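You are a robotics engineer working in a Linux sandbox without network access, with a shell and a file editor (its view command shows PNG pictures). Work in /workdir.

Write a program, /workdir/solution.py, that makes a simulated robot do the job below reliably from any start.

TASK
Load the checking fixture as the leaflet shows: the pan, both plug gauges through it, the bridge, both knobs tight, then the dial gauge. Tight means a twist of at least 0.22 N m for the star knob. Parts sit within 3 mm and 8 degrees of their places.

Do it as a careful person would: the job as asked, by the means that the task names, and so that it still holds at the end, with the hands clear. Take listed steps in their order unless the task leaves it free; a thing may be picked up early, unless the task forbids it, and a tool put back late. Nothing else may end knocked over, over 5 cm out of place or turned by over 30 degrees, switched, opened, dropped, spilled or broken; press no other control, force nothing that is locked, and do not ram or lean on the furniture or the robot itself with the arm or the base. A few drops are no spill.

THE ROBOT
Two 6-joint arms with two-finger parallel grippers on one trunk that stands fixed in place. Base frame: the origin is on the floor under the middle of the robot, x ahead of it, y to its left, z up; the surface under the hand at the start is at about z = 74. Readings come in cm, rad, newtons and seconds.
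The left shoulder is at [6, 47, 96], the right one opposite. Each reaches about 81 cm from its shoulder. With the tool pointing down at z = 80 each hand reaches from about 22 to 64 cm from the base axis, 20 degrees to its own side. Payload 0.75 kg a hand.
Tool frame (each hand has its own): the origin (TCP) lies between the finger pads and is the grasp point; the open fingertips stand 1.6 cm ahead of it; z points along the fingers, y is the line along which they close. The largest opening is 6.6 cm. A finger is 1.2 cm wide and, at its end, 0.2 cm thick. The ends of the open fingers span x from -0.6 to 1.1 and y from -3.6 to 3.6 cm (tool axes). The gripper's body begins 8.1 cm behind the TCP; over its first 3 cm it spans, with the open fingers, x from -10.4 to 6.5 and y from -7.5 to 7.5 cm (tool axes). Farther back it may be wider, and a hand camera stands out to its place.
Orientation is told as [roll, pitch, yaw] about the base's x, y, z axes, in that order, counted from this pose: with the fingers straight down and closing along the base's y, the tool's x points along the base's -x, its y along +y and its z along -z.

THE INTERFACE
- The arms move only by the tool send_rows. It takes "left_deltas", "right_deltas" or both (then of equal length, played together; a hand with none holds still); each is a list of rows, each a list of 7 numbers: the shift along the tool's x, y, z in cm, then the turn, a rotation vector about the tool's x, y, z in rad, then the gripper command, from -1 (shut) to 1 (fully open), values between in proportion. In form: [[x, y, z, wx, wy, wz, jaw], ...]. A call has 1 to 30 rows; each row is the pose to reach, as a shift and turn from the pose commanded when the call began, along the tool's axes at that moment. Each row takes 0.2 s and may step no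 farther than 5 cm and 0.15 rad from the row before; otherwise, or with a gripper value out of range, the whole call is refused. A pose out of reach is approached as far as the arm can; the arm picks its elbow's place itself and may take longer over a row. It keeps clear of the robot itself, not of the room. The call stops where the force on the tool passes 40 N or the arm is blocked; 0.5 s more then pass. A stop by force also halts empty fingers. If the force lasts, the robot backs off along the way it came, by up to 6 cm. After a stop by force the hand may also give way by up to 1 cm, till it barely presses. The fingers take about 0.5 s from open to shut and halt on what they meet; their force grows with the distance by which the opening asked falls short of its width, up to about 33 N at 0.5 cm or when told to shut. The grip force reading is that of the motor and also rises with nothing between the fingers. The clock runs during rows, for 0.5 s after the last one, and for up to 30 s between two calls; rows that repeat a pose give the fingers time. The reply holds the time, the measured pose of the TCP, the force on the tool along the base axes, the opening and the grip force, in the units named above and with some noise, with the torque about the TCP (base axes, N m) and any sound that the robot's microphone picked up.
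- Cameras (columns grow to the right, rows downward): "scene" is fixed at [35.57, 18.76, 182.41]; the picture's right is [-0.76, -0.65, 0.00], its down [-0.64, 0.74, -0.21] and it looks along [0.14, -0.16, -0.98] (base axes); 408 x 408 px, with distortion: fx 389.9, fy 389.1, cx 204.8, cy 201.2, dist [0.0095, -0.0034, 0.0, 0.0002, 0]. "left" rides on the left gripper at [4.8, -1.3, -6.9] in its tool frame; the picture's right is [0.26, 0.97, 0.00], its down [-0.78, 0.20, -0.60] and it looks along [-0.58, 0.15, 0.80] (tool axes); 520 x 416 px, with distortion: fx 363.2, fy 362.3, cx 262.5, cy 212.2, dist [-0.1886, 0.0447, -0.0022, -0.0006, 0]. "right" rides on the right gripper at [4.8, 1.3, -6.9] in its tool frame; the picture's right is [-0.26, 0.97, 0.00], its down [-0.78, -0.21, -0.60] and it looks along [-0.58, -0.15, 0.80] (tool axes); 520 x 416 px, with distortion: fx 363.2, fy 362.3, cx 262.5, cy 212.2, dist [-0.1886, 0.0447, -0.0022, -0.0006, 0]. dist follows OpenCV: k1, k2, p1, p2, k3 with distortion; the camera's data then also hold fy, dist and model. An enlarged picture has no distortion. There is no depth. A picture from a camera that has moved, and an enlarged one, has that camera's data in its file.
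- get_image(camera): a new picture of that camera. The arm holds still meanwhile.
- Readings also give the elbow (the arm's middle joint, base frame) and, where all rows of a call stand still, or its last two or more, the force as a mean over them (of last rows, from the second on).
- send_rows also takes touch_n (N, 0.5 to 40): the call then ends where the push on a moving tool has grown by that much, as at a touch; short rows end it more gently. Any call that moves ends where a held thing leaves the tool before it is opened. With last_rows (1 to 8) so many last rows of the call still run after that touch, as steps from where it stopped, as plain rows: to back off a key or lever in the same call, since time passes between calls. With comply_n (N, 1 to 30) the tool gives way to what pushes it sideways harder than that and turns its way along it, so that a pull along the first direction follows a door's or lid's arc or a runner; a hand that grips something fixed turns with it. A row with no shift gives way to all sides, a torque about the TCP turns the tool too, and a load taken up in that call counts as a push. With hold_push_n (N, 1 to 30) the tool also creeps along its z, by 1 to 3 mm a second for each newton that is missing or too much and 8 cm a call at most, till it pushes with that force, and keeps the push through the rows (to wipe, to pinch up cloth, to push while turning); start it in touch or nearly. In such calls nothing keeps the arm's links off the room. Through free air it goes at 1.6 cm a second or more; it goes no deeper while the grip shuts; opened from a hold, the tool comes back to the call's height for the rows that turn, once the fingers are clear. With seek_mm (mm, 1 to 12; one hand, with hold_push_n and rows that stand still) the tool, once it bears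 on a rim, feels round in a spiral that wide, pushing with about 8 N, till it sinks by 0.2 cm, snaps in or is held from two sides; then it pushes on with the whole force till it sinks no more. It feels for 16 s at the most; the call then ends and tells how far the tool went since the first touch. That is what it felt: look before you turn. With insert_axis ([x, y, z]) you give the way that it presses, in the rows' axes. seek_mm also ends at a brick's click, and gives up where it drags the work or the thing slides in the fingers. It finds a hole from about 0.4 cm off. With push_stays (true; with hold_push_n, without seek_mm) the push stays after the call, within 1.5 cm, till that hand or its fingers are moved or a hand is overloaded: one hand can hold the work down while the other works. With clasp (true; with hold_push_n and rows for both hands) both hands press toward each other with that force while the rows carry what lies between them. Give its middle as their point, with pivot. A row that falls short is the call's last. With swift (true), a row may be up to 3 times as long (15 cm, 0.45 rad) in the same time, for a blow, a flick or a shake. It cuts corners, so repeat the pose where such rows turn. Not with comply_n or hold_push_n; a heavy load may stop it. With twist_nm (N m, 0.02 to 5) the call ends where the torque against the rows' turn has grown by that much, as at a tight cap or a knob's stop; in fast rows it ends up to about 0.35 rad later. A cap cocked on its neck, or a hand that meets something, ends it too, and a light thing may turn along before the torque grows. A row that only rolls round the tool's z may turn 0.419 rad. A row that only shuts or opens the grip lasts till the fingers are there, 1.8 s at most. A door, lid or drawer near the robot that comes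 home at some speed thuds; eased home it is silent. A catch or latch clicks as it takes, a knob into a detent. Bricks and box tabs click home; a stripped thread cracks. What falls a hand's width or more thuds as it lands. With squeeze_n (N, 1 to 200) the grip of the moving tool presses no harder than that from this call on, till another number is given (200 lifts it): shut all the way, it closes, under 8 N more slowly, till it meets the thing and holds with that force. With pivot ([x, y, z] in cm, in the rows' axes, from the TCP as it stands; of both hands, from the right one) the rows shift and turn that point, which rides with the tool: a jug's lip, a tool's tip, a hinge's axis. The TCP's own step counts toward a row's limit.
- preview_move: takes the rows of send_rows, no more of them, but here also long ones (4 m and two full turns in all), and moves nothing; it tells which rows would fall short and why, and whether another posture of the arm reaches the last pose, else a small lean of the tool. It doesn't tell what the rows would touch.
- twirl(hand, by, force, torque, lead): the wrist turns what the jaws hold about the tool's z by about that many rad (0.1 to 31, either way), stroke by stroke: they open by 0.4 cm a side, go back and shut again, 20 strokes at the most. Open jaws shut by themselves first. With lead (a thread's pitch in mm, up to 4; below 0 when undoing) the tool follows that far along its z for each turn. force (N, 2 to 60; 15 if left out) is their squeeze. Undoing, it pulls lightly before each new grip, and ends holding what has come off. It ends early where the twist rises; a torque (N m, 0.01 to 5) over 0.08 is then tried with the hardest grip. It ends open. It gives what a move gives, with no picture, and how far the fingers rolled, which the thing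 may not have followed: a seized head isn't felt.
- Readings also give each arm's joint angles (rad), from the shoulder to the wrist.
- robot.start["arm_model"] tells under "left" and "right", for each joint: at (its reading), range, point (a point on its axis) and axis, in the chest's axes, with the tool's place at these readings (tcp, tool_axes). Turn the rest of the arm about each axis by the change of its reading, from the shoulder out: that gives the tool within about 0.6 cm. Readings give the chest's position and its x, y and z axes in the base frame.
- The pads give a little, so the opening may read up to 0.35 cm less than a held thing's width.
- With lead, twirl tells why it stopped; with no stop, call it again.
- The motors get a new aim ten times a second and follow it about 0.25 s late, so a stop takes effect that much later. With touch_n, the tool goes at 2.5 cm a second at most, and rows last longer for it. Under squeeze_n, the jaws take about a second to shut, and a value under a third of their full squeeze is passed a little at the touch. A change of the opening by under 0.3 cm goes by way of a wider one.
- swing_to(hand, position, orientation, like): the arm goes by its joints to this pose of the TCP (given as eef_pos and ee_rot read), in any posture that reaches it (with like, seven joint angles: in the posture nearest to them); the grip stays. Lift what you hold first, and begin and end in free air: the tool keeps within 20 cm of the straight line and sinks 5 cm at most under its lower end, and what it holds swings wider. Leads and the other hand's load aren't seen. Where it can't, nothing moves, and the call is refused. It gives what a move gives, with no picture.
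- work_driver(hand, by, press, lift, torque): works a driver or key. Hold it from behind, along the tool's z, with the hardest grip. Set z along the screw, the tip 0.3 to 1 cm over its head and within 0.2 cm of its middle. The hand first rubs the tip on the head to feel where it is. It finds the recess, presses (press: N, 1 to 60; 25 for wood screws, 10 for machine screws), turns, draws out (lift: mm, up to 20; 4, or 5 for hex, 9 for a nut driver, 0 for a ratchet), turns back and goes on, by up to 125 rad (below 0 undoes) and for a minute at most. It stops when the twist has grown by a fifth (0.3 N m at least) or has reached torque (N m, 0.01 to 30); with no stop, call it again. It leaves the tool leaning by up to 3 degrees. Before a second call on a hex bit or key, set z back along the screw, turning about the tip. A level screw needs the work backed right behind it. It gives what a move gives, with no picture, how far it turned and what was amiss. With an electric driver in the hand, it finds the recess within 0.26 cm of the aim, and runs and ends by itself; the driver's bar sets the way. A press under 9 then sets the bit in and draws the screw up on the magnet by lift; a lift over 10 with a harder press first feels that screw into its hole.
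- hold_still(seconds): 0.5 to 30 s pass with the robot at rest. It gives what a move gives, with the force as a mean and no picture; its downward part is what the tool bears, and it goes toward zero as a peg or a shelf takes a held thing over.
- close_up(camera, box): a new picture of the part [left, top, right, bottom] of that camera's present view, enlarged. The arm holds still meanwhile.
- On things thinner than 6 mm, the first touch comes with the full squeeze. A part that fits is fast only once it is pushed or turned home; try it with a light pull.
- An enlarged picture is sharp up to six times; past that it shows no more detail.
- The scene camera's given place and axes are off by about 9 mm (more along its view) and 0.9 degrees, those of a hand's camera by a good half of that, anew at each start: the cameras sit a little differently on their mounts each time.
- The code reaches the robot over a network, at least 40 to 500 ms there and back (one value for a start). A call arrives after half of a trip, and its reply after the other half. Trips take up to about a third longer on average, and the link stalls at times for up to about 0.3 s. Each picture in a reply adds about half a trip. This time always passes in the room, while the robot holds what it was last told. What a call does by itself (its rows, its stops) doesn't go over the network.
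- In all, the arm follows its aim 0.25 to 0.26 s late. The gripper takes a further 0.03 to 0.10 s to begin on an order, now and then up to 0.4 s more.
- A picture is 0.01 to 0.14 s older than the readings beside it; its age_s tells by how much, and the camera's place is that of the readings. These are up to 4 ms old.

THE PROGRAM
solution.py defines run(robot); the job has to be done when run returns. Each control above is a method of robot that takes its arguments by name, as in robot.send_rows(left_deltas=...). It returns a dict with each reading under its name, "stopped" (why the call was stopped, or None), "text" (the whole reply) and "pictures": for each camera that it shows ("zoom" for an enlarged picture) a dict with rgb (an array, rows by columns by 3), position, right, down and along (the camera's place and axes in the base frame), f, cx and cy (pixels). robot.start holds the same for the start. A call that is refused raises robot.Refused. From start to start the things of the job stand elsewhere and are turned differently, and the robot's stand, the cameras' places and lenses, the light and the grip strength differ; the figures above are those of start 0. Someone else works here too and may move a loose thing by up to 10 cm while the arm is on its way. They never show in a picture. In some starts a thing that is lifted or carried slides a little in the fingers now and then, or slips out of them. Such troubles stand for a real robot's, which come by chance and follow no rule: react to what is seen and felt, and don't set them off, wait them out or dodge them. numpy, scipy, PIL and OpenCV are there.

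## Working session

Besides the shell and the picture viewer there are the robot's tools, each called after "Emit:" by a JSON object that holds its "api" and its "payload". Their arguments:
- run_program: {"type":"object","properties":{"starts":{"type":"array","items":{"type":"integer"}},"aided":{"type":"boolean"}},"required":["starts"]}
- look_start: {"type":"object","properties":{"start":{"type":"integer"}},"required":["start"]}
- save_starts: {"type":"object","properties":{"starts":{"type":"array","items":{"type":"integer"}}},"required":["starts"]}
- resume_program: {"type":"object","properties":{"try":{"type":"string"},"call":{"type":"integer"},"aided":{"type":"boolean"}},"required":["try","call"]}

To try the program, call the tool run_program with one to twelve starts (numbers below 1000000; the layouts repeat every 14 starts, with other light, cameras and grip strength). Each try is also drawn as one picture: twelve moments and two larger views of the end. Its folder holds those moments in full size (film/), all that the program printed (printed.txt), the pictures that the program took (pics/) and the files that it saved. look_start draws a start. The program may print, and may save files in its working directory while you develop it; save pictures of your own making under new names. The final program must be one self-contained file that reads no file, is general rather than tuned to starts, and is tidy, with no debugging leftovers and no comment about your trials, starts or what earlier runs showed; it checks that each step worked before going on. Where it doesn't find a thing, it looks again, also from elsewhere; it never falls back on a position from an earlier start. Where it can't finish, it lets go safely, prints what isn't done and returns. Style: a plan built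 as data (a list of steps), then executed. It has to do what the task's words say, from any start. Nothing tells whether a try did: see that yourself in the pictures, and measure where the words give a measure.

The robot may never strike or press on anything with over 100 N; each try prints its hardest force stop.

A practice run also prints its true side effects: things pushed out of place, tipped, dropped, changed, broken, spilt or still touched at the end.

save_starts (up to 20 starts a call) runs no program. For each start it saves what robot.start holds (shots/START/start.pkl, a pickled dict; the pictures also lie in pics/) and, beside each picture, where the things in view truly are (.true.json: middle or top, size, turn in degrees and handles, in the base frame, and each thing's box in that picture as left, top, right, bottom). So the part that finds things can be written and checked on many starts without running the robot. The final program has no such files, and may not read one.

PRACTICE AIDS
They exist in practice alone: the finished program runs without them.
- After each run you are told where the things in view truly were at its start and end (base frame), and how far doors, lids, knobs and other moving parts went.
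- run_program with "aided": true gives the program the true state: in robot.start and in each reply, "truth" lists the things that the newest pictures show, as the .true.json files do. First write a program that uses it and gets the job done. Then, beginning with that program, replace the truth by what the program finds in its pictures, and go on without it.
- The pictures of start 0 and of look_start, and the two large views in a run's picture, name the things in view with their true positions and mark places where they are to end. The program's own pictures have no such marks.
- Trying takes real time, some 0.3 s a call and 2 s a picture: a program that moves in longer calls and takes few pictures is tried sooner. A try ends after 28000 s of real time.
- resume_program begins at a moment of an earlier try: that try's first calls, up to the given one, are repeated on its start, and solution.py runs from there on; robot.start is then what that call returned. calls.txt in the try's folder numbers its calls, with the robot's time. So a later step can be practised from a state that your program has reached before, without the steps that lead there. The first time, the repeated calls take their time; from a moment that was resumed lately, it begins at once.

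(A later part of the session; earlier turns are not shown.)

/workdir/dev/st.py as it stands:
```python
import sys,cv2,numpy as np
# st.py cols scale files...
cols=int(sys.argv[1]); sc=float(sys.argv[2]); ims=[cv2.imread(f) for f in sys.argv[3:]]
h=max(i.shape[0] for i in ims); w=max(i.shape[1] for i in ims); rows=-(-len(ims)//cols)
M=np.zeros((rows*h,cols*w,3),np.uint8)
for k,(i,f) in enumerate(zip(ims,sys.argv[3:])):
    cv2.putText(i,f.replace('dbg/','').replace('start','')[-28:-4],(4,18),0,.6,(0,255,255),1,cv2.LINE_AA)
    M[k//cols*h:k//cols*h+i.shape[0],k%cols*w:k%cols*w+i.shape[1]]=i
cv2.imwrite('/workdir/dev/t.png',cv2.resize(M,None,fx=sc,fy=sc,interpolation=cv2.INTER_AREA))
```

View /workdir/dev/t.png

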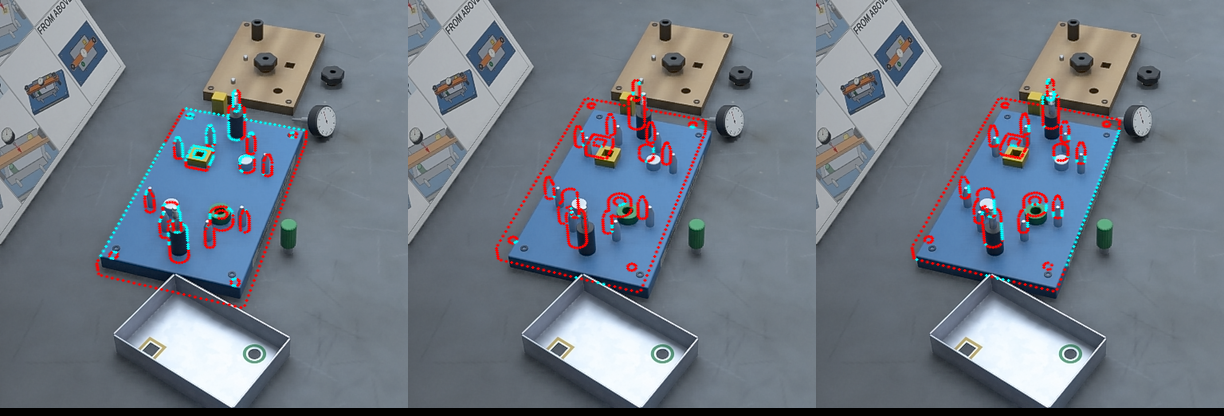

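```bash
cd /workdir && ls runs/015_start40/pics | grep png | head -24 | tr '\n' ' '; head -14 runs/015_start40/log.txt | cut -c1-120; cd dev; python3 st.py 4 1 $(ls ../runs/015_start40/pics/*zoom.png | sed -n '4p;9,11p') $(ls ../runs/015_start33/pics/*zoom.png | sed -n '4p;9,11p')
```

```text
000_left.png 000_right.png 000_scene.png 007_zoom.png 008_zoom.png 009_zoom.png 010_zoom.png 011_zoom.png 012_zoom.png 014_zoom.png 015_zoom.png 016_zoom.png 017_zoom.png 018_zoom.png 020_zoom.png 021_zoom.png 022_zoom.png 023_zoom.png 027_zoom.png 031_zoom.png 035_zoom.png 040_zoom.png 044_zoom.png 049_zoom.png [0 0s] STEP find the fixture
[6 13s] find fixture fixtur [51.61  0.14 78.3 ] tilt 0.0
[9 13s] find leaflet leafle [82.58  3.18 87.3 ] tilt 0.0
[10 13s] find rack rack [ 52.14 -28.32  76.8 ] tilt 0.0
[11 13s] find bridge bridge [55.81 33.88 74.59] tilt 0.0
[12 13s] find pan pan [40.81 26.96 75.4 ] tilt 0.0
[14 13s] find round plug gauge round  [48.32  4.64 79.54] tilt 162.7
[15 13s] find square plug gauge square [ 40.99 -30.56  76.22] tilt 1.9
[16 13s] find star knob star k [ 57.61 -43.34  75.01] tilt 1.1
[18 13s] find star knob star k [ 41.04 -11.71  75.01] tilt 1.4
[19 13s] find dial gauge dial g [60.69 -8.68 76.3 ] tilt 41.8
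[19 13s] STEP calibrate the left arm
[42 86s] calibrated left base [0.49 2.1  0.04] [-0.01  0.03 -0.7 ] off [ 0.04 -0.17  0.17  0.92  2.07  0.05] mount [ 0.3
[42 86s] STEP calibrate the right arm
```

View /workdir/dev/t.png

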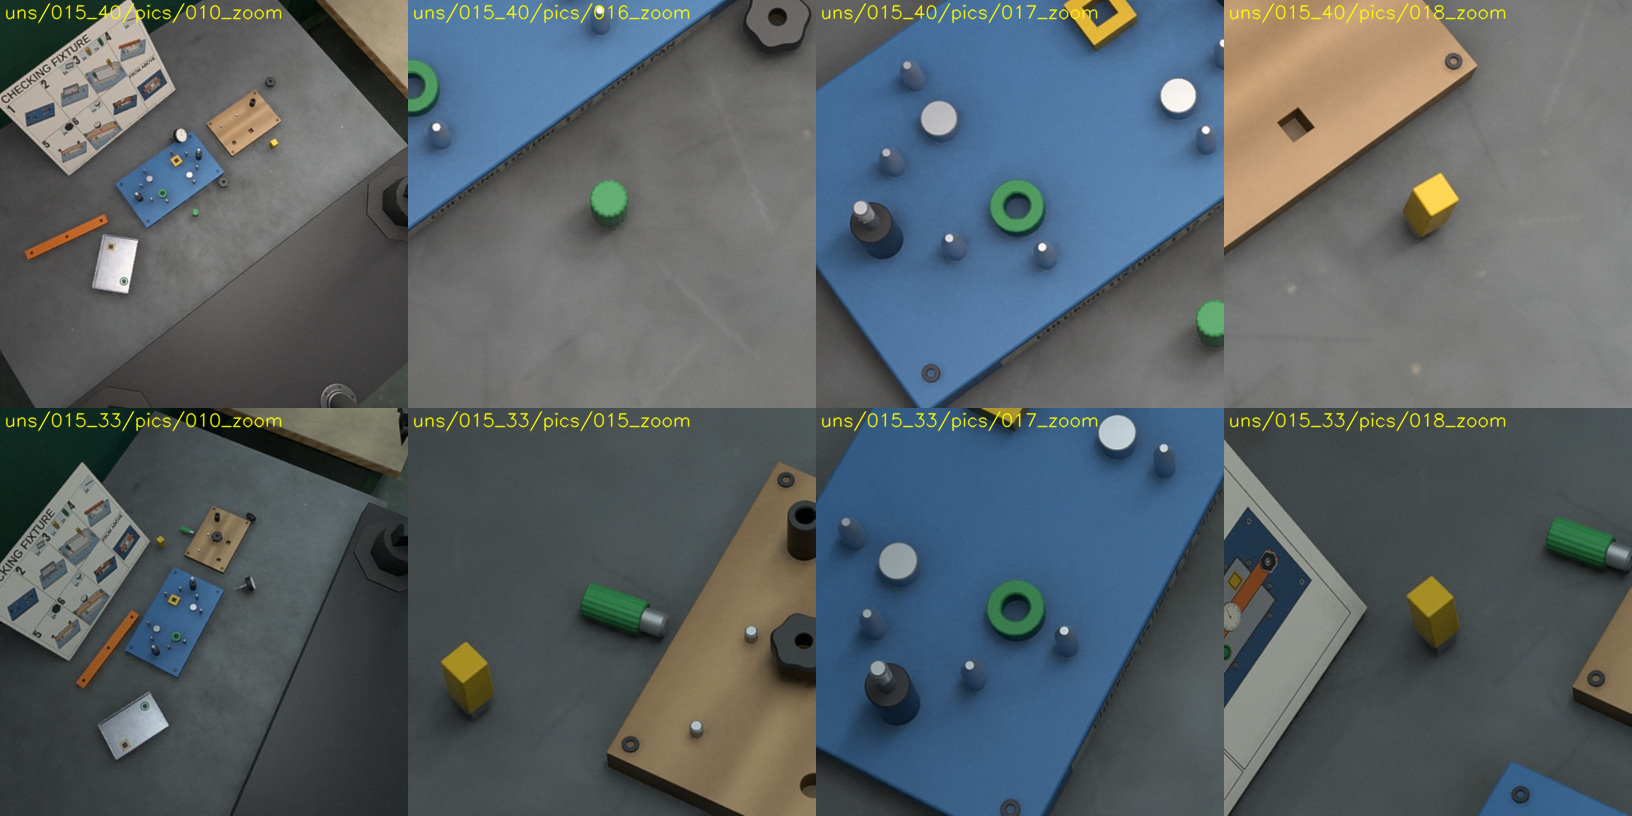

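```bash
cd /workdir && wc -l src/*.py && cat src/a_base.py src/b_solids.py
```

```text
   142 src/a_base.py
   177 src/b_solids.py
   137 src/c_things.py
   206 src/d_vision.py
   115 src/e_find.py
   241 src/f_arm.py
   234 src/g_cell.py
   183 src/h_plan.py
   314 src/i_work.py
   266 src/j_job.py
  2015 total
from itertools import product

import numpy as np
import cv2
from scipy.spatial import ConvexHull
from scipy.spatial.transform import Rotation
from scipy import ndimage

# ---------------------------------------------------------------- geometry (cm, rad)
EX, EY, EZ = np.eye(3)
HANDS = ("left", "right")


def unit(v):
    v = np.asarray(v, float)
    return v / (np.linalg.norm(v, axis=-1, keepdims=True) + 1e-12)


def rot(v):
    return cv2.Rodrigues(np.asarray(v, float).reshape(3, 1))[0]


def rotvec(m):
    v = np.array([m[2, 1] - m[1, 2], m[0, 2] - m[2, 0], m[1, 0] - m[0, 1]]) / 2
    s, c = np.sqrt(v @ v), (m[0, 0] + m[1, 1] + m[2, 2] - 1) / 2
    if c < -0.99:
        return Rotation.from_matrix(m).as_rotvec()
    return v * (np.arctan2(s, c) / s if s > 1e-9 else 1.0)


def pose(r=None, p=(0, 0, 0)):
    t = np.eye(4)
    if r is not None:
        t[:3, :3] = r
    t[:3, 3] = p
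    return t


def inv(t):
    return pose(t[:3, :3].T, -t[:3, :3].T @ t[:3, 3])


def twist(t):
    return np.concatenate([t[:3, 3], rotvec(t[:3, :3])])


def apply(t, pts):
    return np.asarray(pts, float) @ t[:3, :3].T + t[:3, 3]


def shifted(t, d):
    return pose(t[:3, :3], t[:3, 3] + d)


def turned(t, w, about):
    r = rot(w)
    return pose(r @ t[:3, :3], about + r @ (t[:3, 3] - about))


def wrap(a, period=2 * np.pi):
    return (a + period / 2) % period - period / 2


def angle(a, b):
    return float(np.arccos(np.clip(unit(a) @ unit(b), -1, 1)))


def frame(z, y):
    """Axes with the given z and a y as near as may be to the given one."""
    z = unit(z)
    y = unit(y - z * (y @ z))
    return np.column_stack([np.cross(y, z), y, z])


def gap(a, b):
    """Distance and angle between two poses."""
    c = (np.trace(a[:3, :3].T @ b[:3, :3]) - 1) / 2
    return float(np.linalg.norm(a[:3, 3] - b[:3, 3])), float(np.arccos(np.clip(c, -1, 1)))


def between(a, b, s):
    w = rotvec(b[:3, :3] @ a[:3, :3].T)
    return pose(rot(w * s) @ a[:3, :3], a[:3, 3] * (1 - s) + b[:3, 3] * s)


class Chain:
    """Kinematics of one arm: waist, shoulder, elbow and a ball wrist."""
    JOINTS = [0, 1, 3, 4, 5, 6]
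    TOOL = np.array([[0.0, 0, 1], [0, 1, 0], [-1, 0, 0]])
    upper, crank, fore, hand, longest = 30.585, 0.196, 30.0, 19.974, 60.15

    def __init__(self, model, chest):
        self.sign = np.sign(model["axis"][0][2])
        self.shoulder = np.array(model["point"][1]) + np.round(chest, 1)
        self.low, self.high = np.array(model["range"], float)[self.JOINTS].T

    def links(self, q):
        """Tool pose, and a point and the axis of each joint."""
        s = self.sign
        r0 = rot(EZ * s * q[0])
        a = q[1] + self.crank
        elbow = self.shoulder + r0 @ np.array([np.sin(a), 0, np.cos(a)]) * self.upper
        r2 = r0 @ rot(EY * (q[1] + q[2] - np.pi / 2))
        wrist = elbow + r2[:, 0] * self.fore
        r3 = r2 @ rot(EX * s * q[3])
        r4 = r3 @ rot(EY * q[4])
        r5 = r4 @ rot(EX * s * q[5])
        tool = pose(r5 @ self.TOOL, wrist + r4[:, 0] * self.hand)
        points = np.array([self.shoulder, self.shoulder, elbow, wrist, wrist, wrist])
        axes = np.array([EZ * s, r0[:, 1], r0[:, 1], r2[:, 0] * s, r3[:, 1], r4[:, 0] * s])
        return tool, points, axes

    def forward(self, q):
        return self.links(q)[0]

    def stretch(self, t):
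        """From the shoulder to the wrist, for one tool pose or many."""
        return t[..., :3, 3] - t[..., :3, 2] * self.hand - self.shoulder

    def inverse(self, t):
        """Joint angles with the elbow up and the wrist bent down; a wrist out of reach is drawn in."""
        w = self.stretch(t)
        d = np.clip(np.linalg.norm(w, axis=-1), 12.0, self.longest)
        heading, line = np.arctan2(w[..., 1], w[..., 0]), np.arccos(np.clip(w[..., 2] / d, -1, 1))
        a = line - np.arccos((self.upper ** 2 + d * d - self.fore ** 2) / (2 * self.upper * d))
        b = line + np.arccos((self.fore ** 2 + d * d - self.upper ** 2) / (2 * self.fore * d))
        x = np.stack([np.sin(b) * np.cos(heading), np.sin(b) * np.sin(heading), np.cos(b)], -1)
        y = np.stack([-np.sin(heading), np.cos(heading), 0 * b], -1)
        m = np.stack([x, y, np.cross(x, y)], -2) @ t[..., :3, :3] @ self.TOOL.T
        return np.stack([self.sign * heading, a - self.crank, b - a + self.crank,
                         self.sign * np.arctan2(m[..., 1, 0], -m[..., 2, 0]), np.arccos(np.clip(m[..., 0, 0], -1, 1)),
                         self.sign * np.arctan2(m[..., 0, 1], m[..., 0, 2])], -1)


def read_pose(reply, hand):
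    r = Rotation.from_euler("xyz", reply[hand + "_ee_rot"]).as_matrix() @ np.diag([-1.0, 1, -1])
    return pose(r, reply[hand + "_eef_pos"])


def camera_pose(picture):
    u, _, vt = np.linalg.svd(np.column_stack([picture["right"], picture["down"], picture["along"]]))
    return pose(u @ vt, picture["position"])


# ---------------------------------------------------------------- solid models
MATERIALS = ["table", "steel", "rim", "white", "black", "finger", "hole", "any",
             "blue", "green", "yellow", "orange", "wood", "brass"]
MAT = {name: i for i, name in enumerate(MATERIALS)}


def lathe(material, profile, at=(0, 0)):
    """Cones along z through the (radius, z) points of a profile."""
    return [(material, np.array([*at, z0, z1, r0, r1], float))
            for (r0, z0), (r1, z1) in zip(profile, profile[1:]) if z1 > z0]


def slab(material, profile, at=(0, 0)):
    """Rectangular pieces along z through the (half x, half y, z) points of a profile."""
    return [(material, np.array([[at[0] + i * x, at[1] + j * y, z] for x, y, z in pair
                                 for i in (-1, 1) for j in (-1, 1)], float))
            for pair in zip(profile, profile[1:])]


def disc(material, radius, z, at=(0, 0), layer=1):
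    return lathe(material, [(radius, z), (radius, z + 0.003 * layer)], at)


def patch(material, half, z, at=(0, 0), layer=1):
    return slab(material, [(half, half, z), (half, half, z + 0.003 * layer)], at)


class Shape:
    """A union of convex pieces (cones and polyhedra) with points along their edges."""

    def __init__(self, pieces, step=0.25):
        self.step = step
        cones = [(m, p) for m, p in pieces if p.ndim == 1]
        hulls = [(m, p) for m, p in pieces if p.ndim == 2]
        self.cones = np.array([p for _, p in cones]).reshape(-1, 6)
        self.material = np.array([MAT[m] for m, _ in cones + hulls])
        planes, edges = [], {}
        for x, y, z0, z1, r0, r1 in self.cones:
            for r, z in ((r0, z0), (r1, z1))[int(z1 - z0 < 0.02):]:
                a = np.linspace(0, 2 * np.pi, max(10, int(2 * np.pi * r / step)), endpoint=False)
                out = np.column_stack([np.cos(a), np.sin(a), 0 * a])
                edges[x, y, z, r] = ([x, y, z] + r * out, np.cross(EZ, out))
        for _, corners in hulls:
            faces = np.unique(ConvexHull(corners).equations.round(5), axis=0)
            planes.append(faces)
            on = np.abs(corners @ faces[:, :3].T + faces[:, 3]) < 1e-3
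            if np.ptp(corners[:, 2]) < 0.02:
                on[corners[:, 2] < corners[:, 2].max()] = False
            for i, j in zip(*np.nonzero(np.triu(on.astype(int) @ on.T >= 2, 1))):
                a, b = corners[i], corners[j]
                length = np.linalg.norm(b - a)
                n = int(round(min(length / step, 8 + length / step / 3)))
                if n:
                    s = (np.arange(n)[:, None] + 0.5) / n
                    edges[tuple((a + b).round(3))] = (a + s * (b - a), np.tile((b - a) / length, (n, 1)))
        most = max([len(p) for p in planes], default=1)
        self.planes = np.array([np.vstack([p, p[[0] * (most - len(p))]]) for p in planes]).reshape(-1, most, 4)
        self.points = np.vstack([p for p, _ in edges.values()])
        self.tangents = np.vstack([t for _, t in edges.values()])
        self.centre, self.half = (self.points.min(0) + self.points.max(0)) / 2, np.ptp(self.points, axis=0) / 2
        self.radius = np.linalg.norm(self.points - self.centre, axis=1).max() + step
        counts = np.round((self.cones[:, 3] - self.cones[:, 2]) / step).astype(int)
        self.flanks = np.repeat(self.cones, counts, axis=0)
        self.along = np.concatenate([(np.arange(n) + 0.5) / n for n in counts] + [[]])

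    def outline(self, eye):
        """Edge points and their tangents, with the cones' flanks as seen from the eye."""
        x, y, z0, z1, r0, r1 = self.flanks.T
        slope = (r1 - r0) / (z1 - z0)
        c = (r0 + slope * (eye[2] - z0)) / (np.hypot(eye[0] - x, eye[1] - y) + 1e-9)
        ok = np.abs(c) < 1
        r, z = r0 + (r1 - r0) * self.along, z0 + (z1 - z0) * self.along
        points, tangents = [self.points], [self.tangents]
        for side in (-1, 1):
            a = np.arctan2(eye[1] - y, eye[0] - x) + side * np.arccos(np.clip(c, -1, 1))
            points.append(np.column_stack([x + r * np.cos(a), y + r * np.sin(a), z])[ok])
            tangents.append(np.column_stack([slope * np.cos(a), slope * np.sin(a), 1 + 0 * a])[ok])
        return np.vstack(points), np.vstack(tangents)

    def cast(self, eye, rays):
        """Distance to the first hit of each ray (inf for none) and the material there."""
        hits = []
        with np.errstate(all="ignore"):
            if len(self.cones):
                x, y, z0, z1, r0, r1 = self.cones.T
                dx, dy, dz = (rays[:, i, None] + 1e-12 for i in range(3))
                ta, tb = (z0 - eye[2]) / dz, (z1 - eye[2]) / dz
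                ta, tb = np.minimum(ta, tb), np.maximum(ta, tb)
                slope = (r1 - r0) / (z1 - z0)
                ox, oy, r, dr = eye[0] - x, eye[1] - y, r0 + slope * (eye[2] - z0), slope * dz
                a, b, c = dx * dx + dy * dy - dr * dr, ox * dx + oy * dy - r * dr, ox * ox + oy * oy - r * r
                t = (-b - np.sqrt(b * b - a * c)) / a
                t = np.where((t >= ta) & (t <= tb), t, np.inf)
                hits.append(np.where((a * ta + 2 * b) * ta + c <= 0, ta, t))
            if len(self.planes):
                rate = self.planes[..., :3] @ rays.T + 1e-12
                t = -(self.planes[..., :3] @ eye + self.planes[..., 3])[..., None] / rate
                enter, leave = np.where(rate < 0, t, -np.inf).max(1), np.where(rate > 0, t, np.inf).min(1)
                hits.append(np.where(enter <= leave, enter, np.inf).T)
        hits = np.hstack(hits)
        hits[hits <= 0] = np.inf
        return hits.min(1), self.material[hits.argmin(1)]

    def distance(self, pts):
        """About how far points lie outside the shape (negative inside)."""
        out = np.full(len(pts), np.inf)
        if len(self.cones):
            x, y, z0, z1, r0, r1 = self.cones.T
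            z = pts[:, 2:]
            side = np.hypot(pts[:, :1] - x, pts[:, 1:2] - y) - r0 - (r1 - r0) * np.clip((z - z0) / (z1 - z0), 0, 1)
            end = np.maximum(z0 - z, z - z1)
            out = np.where((side > 0) & (end > 0), np.hypot(side, end), np.maximum(side, end)).min(1)
        if len(self.planes):
            out = np.minimum(out, (self.planes[..., :3] @ pts.T + self.planes[..., 3:]).max(1).min(0))
        return out


class Body:
    """A frame, perhaps with a shape, placed in the room or on another body."""

    def __init__(self, shape=None, local=None, parent=None):
        self.shape, self.parent = shape, parent
        self.local = np.eye(4) if local is None else local

    @property
    def pose(self):
        return self.local if self.parent is None else self.parent.pose @ self.local

    @property
    def middle(self):
        return apply(self.pose, self.shape.centre)

    @property
    def lowest(self):
        t = self.pose
        return (self.shape.points @ t[2, :3]).min() + t[2, 3]

    def lineage(self):
        return [self] + ([] if self.parent is None else self.parent.lineage())

    def attach(self, parent):
        t = self.pose
        self.parent, self.local = parent, t if parent is None else inv(parent.pose) @ t


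def cast(bodies, eye, rays):
    """Distance, material and index of the body that each ray meets first (-1: none)."""
    depth = np.full(len(rays), np.inf)
    material, which = np.zeros(len(rays), int), np.full(len(rays), -1)
    for k, body in enumerate(bodies):
        t = body.pose
        local_eye, local_rays = (eye - t[:3, 3]) @ t[:3, :3], rays @ t[:3, :3]
        to = body.shape.centre - local_eye
        near = np.nonzero(to @ to - (local_rays @ to) ** 2 < body.shape.radius ** 2)[0]
        if len(near):
            d, m = body.shape.cast(local_eye, local_rays[near])
            first = d < depth[near]
            depth[near[first]], material[near[first]], which[near[first]] = d[first], m[first], k
    return depth, material, which


def room_between(movers, obstacles, most=3.0):
    """The least distance between two sets of bodies, or most if it is more."""
    placed = [(b.shape, b.pose, b.middle) for b in obstacles]
    for mover in movers:
        t, middle = mover.pose, mover.middle
        for shape, other, other_middle in placed:
            if np.linalg.norm(middle - other_middle) - mover.shape.radius - shape.radius > most:
                continue
            relative = inv(other) @ t
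            for solid, pts in ((shape, apply(relative, mover.shape.points)), (mover.shape, apply(inv(relative), shape.points))):
                pts = pts[(np.abs(pts - solid.centre) - solid.half).max(1) < max(most, 0)]
                if len(pts):
                    most = min(most, solid.distance(pts).min())
    return most
```

```bash
cd /workdir && cat src/c_things.py src/d_vision.py
```

```text
# ---------------------------------------------------------------- the things of the job
TABLE, BENCH_HALF = 74.0, 65.0                      # the fixture is bolted to the middle of the bench
ROUND_AT, SQUARE_AT = (-2.8, 4.5), (2.8, -4.5)      # the bushes, and the holes in the pan
STUD_Y, BUSH_TOP, POST_TOP, STUD_TOP = 10.6, 3.18, 6.0, 8.6
PAN_FLOOR, BRIDGE_TOP = 0.2, 1.2
PAD = np.array([0.3, 0.0, 1.0])                     # middle of the fingertips' pads in the tool frame
SIDES = (-1, 1)


def square(profile):
    return [(r, r, z) for r, z in profile]


def block(material, x, y, z):
    return [(material, np.array([[a, b, c] for a in x for b in y for c in z], float))]


def fixture_pieces():
    top = 1.98
    pieces = slab("blue", [(8.14, 13.945, 0), (8.14, 13.945, top - 0.06), (8.08, 13.885, top)])
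    pieces += lathe("green", [(1.27, top), (1.27, BUSH_TOP)], ROUND_AT) + disc("hole", 0.635, BUSH_TOP, ROUND_AT)
    pieces += slab("yellow", square([(1.29, top), (1.29, BUSH_TOP)]), SQUARE_AT)
    pieces += patch("hole", 0.635, BUSH_TOP, SQUARE_AT)
    for i in SIDES:
        pieces += lathe("black", [(0.98, top), (0.98, POST_TOP)], (0, i * STUD_Y))
        pieces += lathe("steel", [(0.39, POST_TOP), (0.39, STUD_TOP - 0.2), (0.3, STUD_TOP)], (0, i * STUD_Y))
        pieces += lathe("steel", [(0.855, top), (0.855, BUSH_TOP)], (3.0 * i, 5.0 * i))
        for j in SIDES:
            pieces += lathe("any", [(0.43, top), (0.43, top + 0.1)], (6.805 * i, 12.505 * j))
            for at in ((5.57 * i, 4.8 * j), (2.6 * i, 8.07 * j)):
                pieces += lathe("steel", [(0.49, top), (0.49, 3.82), (0.17, 4.8)], at)
    return pieces


def rack_pieces():
    pieces = slab("wood", [(6.49, 9.475, 0), (6.49, 9.475, 1.6)])
    pieces += lathe("black", [(0.87, 1.6), (0.87, 5.6)], (3.0, -5.5)) + disc("hole", 0.5, 5.6, (3.0, -5.5))
    pieces += disc("hole", 0.66, 1.6, (-3.5, 6.47)) + patch("hole", 0.685, 1.6, (-3.5, 0.0))
    for y in (0.48, 6.48):
        pieces += lathe("steel", [(0.33, 1.6), (0.33, 2.2)], (3.0, y))
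    for i in SIDES:
        for j in SIDES:
            pieces += lathe("any", [(0.43, 1.6), (0.43, 1.7)], (5.6 * i, 8.59 * j))
    return pieces


def pan_pieces():
    pieces = slab("steel", [(4.85, 7.35, 0), (4.85, 7.35, PAN_FLOOR)])
    for i in SIDES:
        for x, y in (((4.85 * i, 5.0 * i), (-7.5, 7.5)), ((-5.0, 5.0), (7.35 * i, 7.5 * i))):
            pieces += block("any", x, y, (0, 2.797)) + block("rim", x, y, (2.797, 2.8))
    for layer, (material, r) in enumerate((("green", 1.185), ("steel", 0.865), ("any", 0.635)), 1):
        pieces += disc(material, r, PAN_FLOOR, ROUND_AT, layer)
    for layer, (material, r) in enumerate((("yellow", 1.145), ("steel", 0.835), ("any", 0.645)), 1):
        pieces += patch(material, r, PAN_FLOOR, SQUARE_AT, layer)
    return pieces


def bridge_pieces():
    pieces = slab("orange", [(1.295, 12.2, 0.015), (1.295, 12.2, BRIDGE_TOP - 0.015)])
    for y, r in ((-STUD_Y, 0.44), (0, 0.41), (STUD_Y, 0.44)):
        pieces += disc("hole", r, BRIDGE_TOP - 0.015, (0, y)) + disc("hole", r, 0.012, (0, y))
    return pieces


def knob_pieces():
    def grip(r):
        return [(r - 0.18, 0.8), (r, 0.96), (r, 1.86), (r - 0.1, 1.98)]
    pieces = lathe("brass", [(0.853, 0), (0.853, 0.8)]) + lathe("black", grip(1.537))
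    pieces += disc("hole", 0.44, 1.98) + disc("hole", 0.44, -0.003)
    for a in np.arange(6) * np.pi / 3:
        pieces += lathe("black", grip(0.705), (0.995 * np.cos(a), 0.995 * np.sin(a)))
    return pieces


def dial_pieces():
    stem = [(0.1, 0), (0.2, 0.18), (0.2, 1.8), (0.29, 1.8), (0.4, 1.9), (0.4, 3.78), (0.7, 3.78), (0.7, 4.38)]
    case = [(1.955, 4.38), (2.1, 4.525), (2.1, 5.865), (1.965, 6.0)]
    return lathe("steel", stem) + lathe("black", case) + disc("white", 1.914, 6.0)


def finger_pieces(side):
    """A finger as stacked sections (z, x from, x to, y from, y to), y counted from its tip's inner edge."""
    sections = [(1.583, -0.185, 0.818, 0.0, 0.175), (-3.0, -1.87, 1.72, 0.482, 2.23), (-3.7, -2.15, 1.85, 0.53, 2.5),
                (-4.6, -2.5, 2.62, 0.68, 2.65), (-5.2, -2.7, 2.73, 0.72, 2.72), (-7.3, -2.0, 2.3, 0.75, 2.75)]
    rings = [[[x, side * y, z] for x in (x0, x1) for y in (y0, y1)] for z, x0, x1, y0, y1 in sections]
    return [("finger", np.array(a + b)) for a, b in zip(rings, rings[1:])]


PIN = [(0.48, 0), (0.6, 0.12), (0.6, 1.2)]
FINGERS = {side: Shape(finger_pieces(side), 0.2) for side in SIDES}
PALM = Shape(block("any", (-2.1, 2.1), (-7.5, 7.5), (-10.2, -8.0)) + block("any", (-4.0, 3.6), (-3.6, 3.6), (-22, -8.5))
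             + block("any", (-11.3, -4.0), (-2.6, 2.6), (-14.0, -9.3)) + block("any", (2.1, 5.2), (-1.8, 1.8), (-8.9, -7.9)), 1.0)
LENS = Shape(block("any", (-1.5, 1.5), (-0.8, 0.8), (-2.1, -0.5)), 0.4)     # in the camera's frame
FOREARM = Shape(block("any", (-3.5, 3.5), (-4.5, 4.5), (-32, 2)), 1.5)
BENCH = Shape(block("any", (-30, 120), (-110, 110), (TABLE - 30, TABLE)), 60.0)
STAND = Shape(block("any", (-20, 19.5), (-66, 66), (TABLE, TABLE + 10)), 3.0)


def spins(count, span=2 * np.pi):
    return np.array([pose(rot(EZ * a)) for a in np.arange(count) * span / count])


def tilted(degrees):
    return pose(rot(EY * np.radians(degrees)))


def attitudes(tilts, count, span=2 * np.pi):
    """A part's axis at these tilts, pointing in count ways (fewer where it is steep)."""
    return [s @ tilted(tilt) for tilt in tilts for s in spins(max(1, round(count * np.sin(np.radians(tilt)))), span)]


class Kind:
    """A sort of thing: its shape, and what it takes to find it.

    cues are (paint, the point of the thing that it marks, its size); tries are the attitudes to search;
    grain is how many pixels to the cm that search needs, and leeway how far from its cue the thing may be."""

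    def __init__(self, name, shape, cues, tries, grain, leeway, flat=False):
        self.name, self.shape, self.cues, self.tries = name, shape, cues, tries
        self.grain, self.leeway, self.flat = grain, leeway, flat


FIXTURE = Kind("fixture", Shape(fixture_pieces(), 0.3), [("blue", (0, 0, 2), 7.0)], spins(60), 1.5, 4.0, True)
RACK = Kind("rack", Shape(rack_pieces(), 0.3), [("wood", (0, 0, 1.6), 5.0)], spins(48), 1.8, 4.0, True)
LEAFLET = Kind("leaflet", Shape([("white", np.array([[x, 21.1 * i, z] for x, z in ((0, 0), (15.3, 26.6), (20.5, 0)) for i in SIDES]))], 0.6),
               [("print", (7.6, 0, 13.3), 12.0)], pose(rot(-EZ * 0.5)) @ spins(12, 1.09), 1.0, 16.0, True)
PAN = Kind("pan", Shape(pan_pieces(), 0.25), [("odd", (0, 0, 1.4), 6.0), ("green", (*ROUND_AT, 0.2), 1.0), ("yellow", (*SQUARE_AT, 0.2), 1.0)], spins(48), 2.0, 3.5, True)
BRIDGE = Kind("bridge", Shape(bridge_pieces(), 0.2), [("orange", (0, 0, 0.6), 7.0)], spins(45, np.pi), 2.5, 4.0, True)
ROUND_PLUG = Kind("round plug gauge", Shape(lathe("steel", PIN) + lathe("green", [(0.83, 1.2), (0.892, 1.27), (0.892, 4.3), (0.8, 4.4)]), 0.2),
                  [("green", (0, 0, 2.8), 0.8)], attitudes((0, 45, 90, 135, 180), 16), 7.0, 0.9)
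SQUARE_PLUG = Kind("square plug gauge", Shape(slab("steel", square(PIN)) + slab("yellow", square([(0.824, 1.2), (0.824, 4.33), (0.76, 4.4)])), 0.2),
                   [("yellow", (0, 0, 2.8), 0.8)], attitudes((45, 90, 135), 16) + [s @ tilted(t) for t in (0, 180) for s in spins(5, np.pi / 2)], 7.0, 0.9)
KNOB = Kind("star knob", Shape(knob_pieces(), 0.2), [("odd", (0, 0, 1.4), 1.0)], attitudes((45, 90, 135), 12) + [s @ tilted(t) for t in (0, 180) for s in spins(3, np.pi / 3)], 7.0, 1.5)
DIAL = Kind("dial gauge", Shape(dial_pieces(), 0.2), [("odd", (0, 0, 5.0), 1.0)], attitudes((0, 22, 45, 67, 90, 180), 20), 5.5, 2.4)


# ---------------------------------------------------------------- fitting models to pictures
# Paint as (log red/green, log blue/green): its hue, the spread of that, and its least strength.
PAINT = {"blue": ((-0.39, 0.31), 0.45, 0.26), "green": ((-0.66, -0.4), 0.45, 0.22),
         "yellow": ((0.17, -1.0), 0.3, 0.45), "orange": ((0.62, -0.95), 0.3, 0.62),
         "wood": ((0.24, -0.36), 0.4, 0.18), "brass": ((0.28, -1.0), 0.5, 0.2)}
DARKNESS = np.array([{"hole": 2, "black": 1, "finger": 1, "white": -1, "rim": -1}.get(m, 0) for m in MATERIALS])


def step_up(x, at, width):
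    return 0.5 + 0.5 * np.tanh((x - at) / width)


class View:
    """An undistorted picture, the body of the camera that took it, and the arms' bodies as they then stood."""

    def __init__(self, rgb, f, centre, camera, tint=(0.0, 0.0), arms=()):
        self.rgb, self.f, self.centre = rgb, f, np.array(centre, float)
        self.camera, self.tint, self.arms = camera, tint, list(arms)
        self.size = np.array(rgb.shape[1::-1])
        self.smooth = cv2.GaussianBlur(rgb.astype(np.float32), (0, 0), 0.8)
        log = np.log(self.smooth + 10)
        self.light = np.log(self.smooth.mean(2) + 10)
        self.chroma = np.dstack([log[..., 0] - log[..., 1], log[..., 2] - log[..., 1]]) - np.float32(tint)
        strength = np.hypot(self.chroma[..., 0], self.chroma[..., 1])
        hue = np.arctan2(self.chroma[..., 1], self.chroma[..., 0])
        self.like = np.ones((len(MATERIALS),) + hue.shape, np.float32)
        for name, ((u, v), spread, least) in PAINT.items():
            off = np.abs(wrap(hue - float(np.arctan2(v, u))))
            self.like[MAT[name]] = step_up(strength, least, least / 3) * step_up(-off, -spread, spread / 3)
        self.smaller = {}

    def shrunk(self, by):
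        if by == 1:
            return self
        if by not in self.smaller:
            w, h = self.size // by
            rgb = cv2.resize(self.rgb[:h * by, :w * by], (w, h), interpolation=cv2.INTER_AREA)
            self.smaller[by] = View(rgb, self.f / by, (self.centre + 0.5) / by - 0.5, self.camera, self.tint, self.arms)
        return self.smaller[by]

    def scale(self, point):
        """Pixels to the cm at a point."""
        return self.f / np.linalg.norm(point - self.eye)

    def at_grain(self, grain, point):
        return self.shrunk(max(1, round(self.scale(point) / grain)))

    def pixels(self):
        return np.stack(np.meshgrid(np.arange(self.size[0]), np.arange(self.size[1])), -1)

    @property
    def eye(self):
        return self.camera.pose[:3, 3]

    def project(self, pts):
        p = apply(inv(self.camera.pose), pts)
        return self.centre + self.f * p[..., :2] / np.maximum(p[..., 2:], 1e-3)

    def rays(self, uv):
        d = (np.asarray(uv, float) - self.centre) / self.f
        return unit(np.concatenate([d, np.ones_like(d[..., :1])], -1)) @ self.camera.pose[:3, :3].T

    def on_level(self, uv, z):
        d = self.rays(uv)
        return self.eye + d * ((z - self.eye[2]) / d[..., 2:])

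    def inside(self, uv, margin=0):
        return ((uv >= margin) & (uv <= self.size - 1 - margin)).all(-1)

    def border(self, a, b, mat_a, mat_b):
        """How well (0 to 1) pixels a and b look like two sides of a border between these materials."""
        def index(uv):
            uv = np.rint(uv).astype(np.int32)
            return np.clip(uv[..., 1], 0, self.size[1] - 1) * self.size[0] + np.clip(uv[..., 0], 0, self.size[0] - 1)
        a, b = index(a), index(b)
        light, chroma, like = self.light.ravel(), self.chroma.view(np.complex64).ravel(), self.like.ravel()
        mat_a, mat_b = mat_a[:, None], mat_b[:, None]
        lighter = light[a] - light[b]
        contrast = lighter ** 2 + np.abs(chroma[a] - chroma[b]) ** 2
        score = contrast / (contrast + 0.03)
        order = np.sign(DARKNESS[mat_b] - DARKNESS[mat_a]).astype(np.float32)
        score *= np.clip(1 + 6 * order * lighter, 0.1, 1)
        for own, other, mat, beside in ((a, b, mat_a, mat_b), (b, a, mat_b, mat_a)):
            score *= 0.15 + 0.85 * like[mat * light.size + own]
            exclusive = (mat >= MAT["blue"]) & (beside != MAT["hole"]) & (beside != MAT["any"])
            exclusive &= (mat != MAT["wood"]) | (beside != MAT["steel"])
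            score *= 1 - np.float32(0.6) * exclusive * like[mat * light.size + other]
        return score


class Edges:
    """The borders between materials that a body should show in a view."""

    def __init__(self, view, body, scene, side=2.0):
        t, eye = body.pose, view.eye
        local, tangents = body.shape.outline(apply(inv(t), eye))
        pts = apply(t, local)
        uv = view.project(pts)
        keep = view.inside(uv, 3)
        local, pts, uv = local[keep], pts[keep], uv[keep]
        along = unit(view.project(pts + 0.01 * tangents[keep] @ t[:3, :3].T) - uv)
        normal = along[:, ::-1] * [1, -1]
        bodies = [body] + [b for b in scene + view.arms if b is not body]
        rays = view.rays(np.vstack([uv, uv - side * normal, uv + side * normal,
                                    uv - 0.1 * normal, uv + 0.1 * normal]))
        depth, material, _ = (x.reshape(5, -1) for x in cast(bodies, eye, rays))
        keep = (depth[0] > np.linalg.norm(pts - eye, axis=1) - 0.04) & (material[1] != material[2])
        keep &= ((material[3:] == material[1:3]) | (material[3:] == MAT["rim"])).all(0)
        keep &= (DARKNESS[material[1]] != 1) | (DARKNESS[material[2]] != 1)
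        keep = np.nonzero(keep)[0]
        cells = np.floor(uv[keep] / max(1.0, 0.8 * body.shape.step * view.scale(body.middle))) @ [1, 4096]
        keep = keep[np.sort(np.unique(cells, return_index=True)[1])]
        self.view, self.body, self.side = view, body, side
        self.local, self.uv, self.normal = local[keep], uv[keep], normal[keep]
        self.mat_a, self.mat_b = material[1, keep], material[2, keep]

    def scores(self, shifts, pick=slice(None)):
        """Border scores of the points, moved by shifts (pixels)."""
        uv, d = self.uv[pick, None] + shifts, self.side * self.normal[pick, None]
        return self.view.border(uv - d, uv + d, self.mat_a[pick], self.mat_b[pick])

    def search(self, reach):
        """Finds the likeliest three borders along each point's normal."""
        s = np.arange(-reach - 2, reach + 3)
        shifts = s[None, :, None] * self.normal[:, None]
        along = (self.normal[:, ::-1] * [1, -1])[:, None]
        colour = sum(cv2.remap(self.view.smooth, (self.uv[:, None] + shifts + k * along).astype(np.float32), None,
                               cv2.INTER_LINEAR, borderMode=cv2.BORDER_REPLICATE) for k in (-1.5, 0, 1.5))
        slope = np.linalg.norm(colour[:, 2:] - colour[:, :-2], axis=2)
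        before, here, after = slope[:, :-2], slope[:, 1:-1], slope[:, 2:]
        score = self.scores(shifts[:, 2:-2]) * ((here >= before) & (here > after))
        place = s[2:-2] + np.clip(0.5 * (after - before) / (2 * here - before - after + 1e-6), -0.5, 0.5)
        best = np.argsort(-score, axis=1)[:, :3]
        self.score, self.place = np.take_along_axis(score, best, 1), np.take_along_axis(place, best, 1)

    def match(self, spread):
        """Offset (pixels) to the best border near each point as things now stand, and its weight."""
        pts = apply(self.body.pose, self.local)
        off = self.place - ((self.view.project(pts) - self.uv) * self.normal).sum(1)[:, None]
        self.noise = np.hypot(0.5, 0.012 * self.view.f / np.linalg.norm(pts - self.view.eye, axis=1))
        weight = self.score / (1 + (off / np.maximum(spread, 2.5 * self.noise)[:, None]) ** 2) ** 2
        best = weight.argmax(1)[:, None]
        return pts, np.take_along_axis(off, best, 1)[:, 0], np.take_along_axis(weight, best, 1)[:, 0]


def agreement(views, body, scene):
    """Share of a body's expected borders that the views show, in the direction where they show least."""
    shown, expected = np.zeros((2, 2)), 4 * np.eye(2)
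    for view in views:
        edges = Edges(view, body, scene)
        if len(edges.uv):
            edges.search(4)
            shown += edges.normal.T @ (edges.normal * edges.match(2.0)[2][:, None])
            expected += edges.normal.T @ edges.normal
    return float(np.linalg.eigvals(np.linalg.solve(expected, shown)).real.min())


def slide(view, bodies, scene, reach, most=250):
    """The shift in the picture (up to reach pixels) that suits the bodies' borders best, and its score."""
    shifts = np.mgrid[-reach:reach + 1, -reach:reach + 1].reshape(2, -1).T
    sets = [Edges(view, body, scene, 1.3) for body in bodies]
    count = sum(len(e.uv) for e in sets)
    if count < 6:
        return np.zeros(2), 0.0
    score = np.vstack([e.scores(shifts[None], slice(None, None, 1 + count // most)) for e in sets]).mean(0)
    return shifts[score.argmax()].astype(float), float(score.max())


def fit(pairs, scene, free, reaches=(10, 5, 3)):
    """Moves the free bodies until the (view, body) pairs agree with the pictures.

    free maps a body to how far it may be off: three shifts and three turns along its own axes.
    Returns what the pictures alone tell about those numbers (an information matrix)."""
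    slot = {body: 6 * i for i, body in enumerate(free)}
    origin = {body: body.local.copy() for body in free}
    stiffness = 1 / np.concatenate([np.asarray(s, float) for s in free.values()]) ** 2
    told = np.zeros((len(stiffness),) * 2)
    for reach in reaches:
        sets = [e for e in (Edges(view, body, scene) for view, body in pairs) if len(e.uv)]
        for edges in sets:
            edges.search(reach)
        for spread in reach * np.array([1.0, 0.7, 0.5, 0.35, 0.3]):
            told, pull = np.zeros_like(told), np.zeros(len(told))
            for edges in sets:
                pts, off, weight = edges.match(spread)
                cam = edges.view.camera.pose
                p = apply(inv(cam), pts)
                g = np.column_stack([edges.normal, -(edges.normal * p[:, :2]).sum(1) / p[:, 2]])
                g = (g * edges.view.f / p[:, 2:]) @ cam[:3, :3].T
                jac = np.zeros((len(pts), len(told)))
                for sign, line in ((1, edges.body.lineage()), (-1, edges.view.camera.lineage())):
                    for body in line:
                        if body in slot:
                            t = body.pose
                            rows = np.hstack([g @ t[:3, :3], np.cross(pts - t[:3, 3], g) @ t[:3, :3]])
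                            jac[:, slot[body]:slot[body] + 6] += sign * rows
                weight = weight ** 1.5 / (2 * edges.noise) ** 2
                told += jac.T @ (jac * weight[:, None])
                pull += jac.T @ (off * weight)
            moved = np.concatenate([twist(inv(origin[body]) @ body.local) for body in free])
            step = np.linalg.solve(told + np.diag(stiffness), pull - stiffness * moved)
            for body, i in slot.items():
                body.local = body.local @ pose(rot(step[i + 3:i + 6]), step[i:i + 3])
    return told
```

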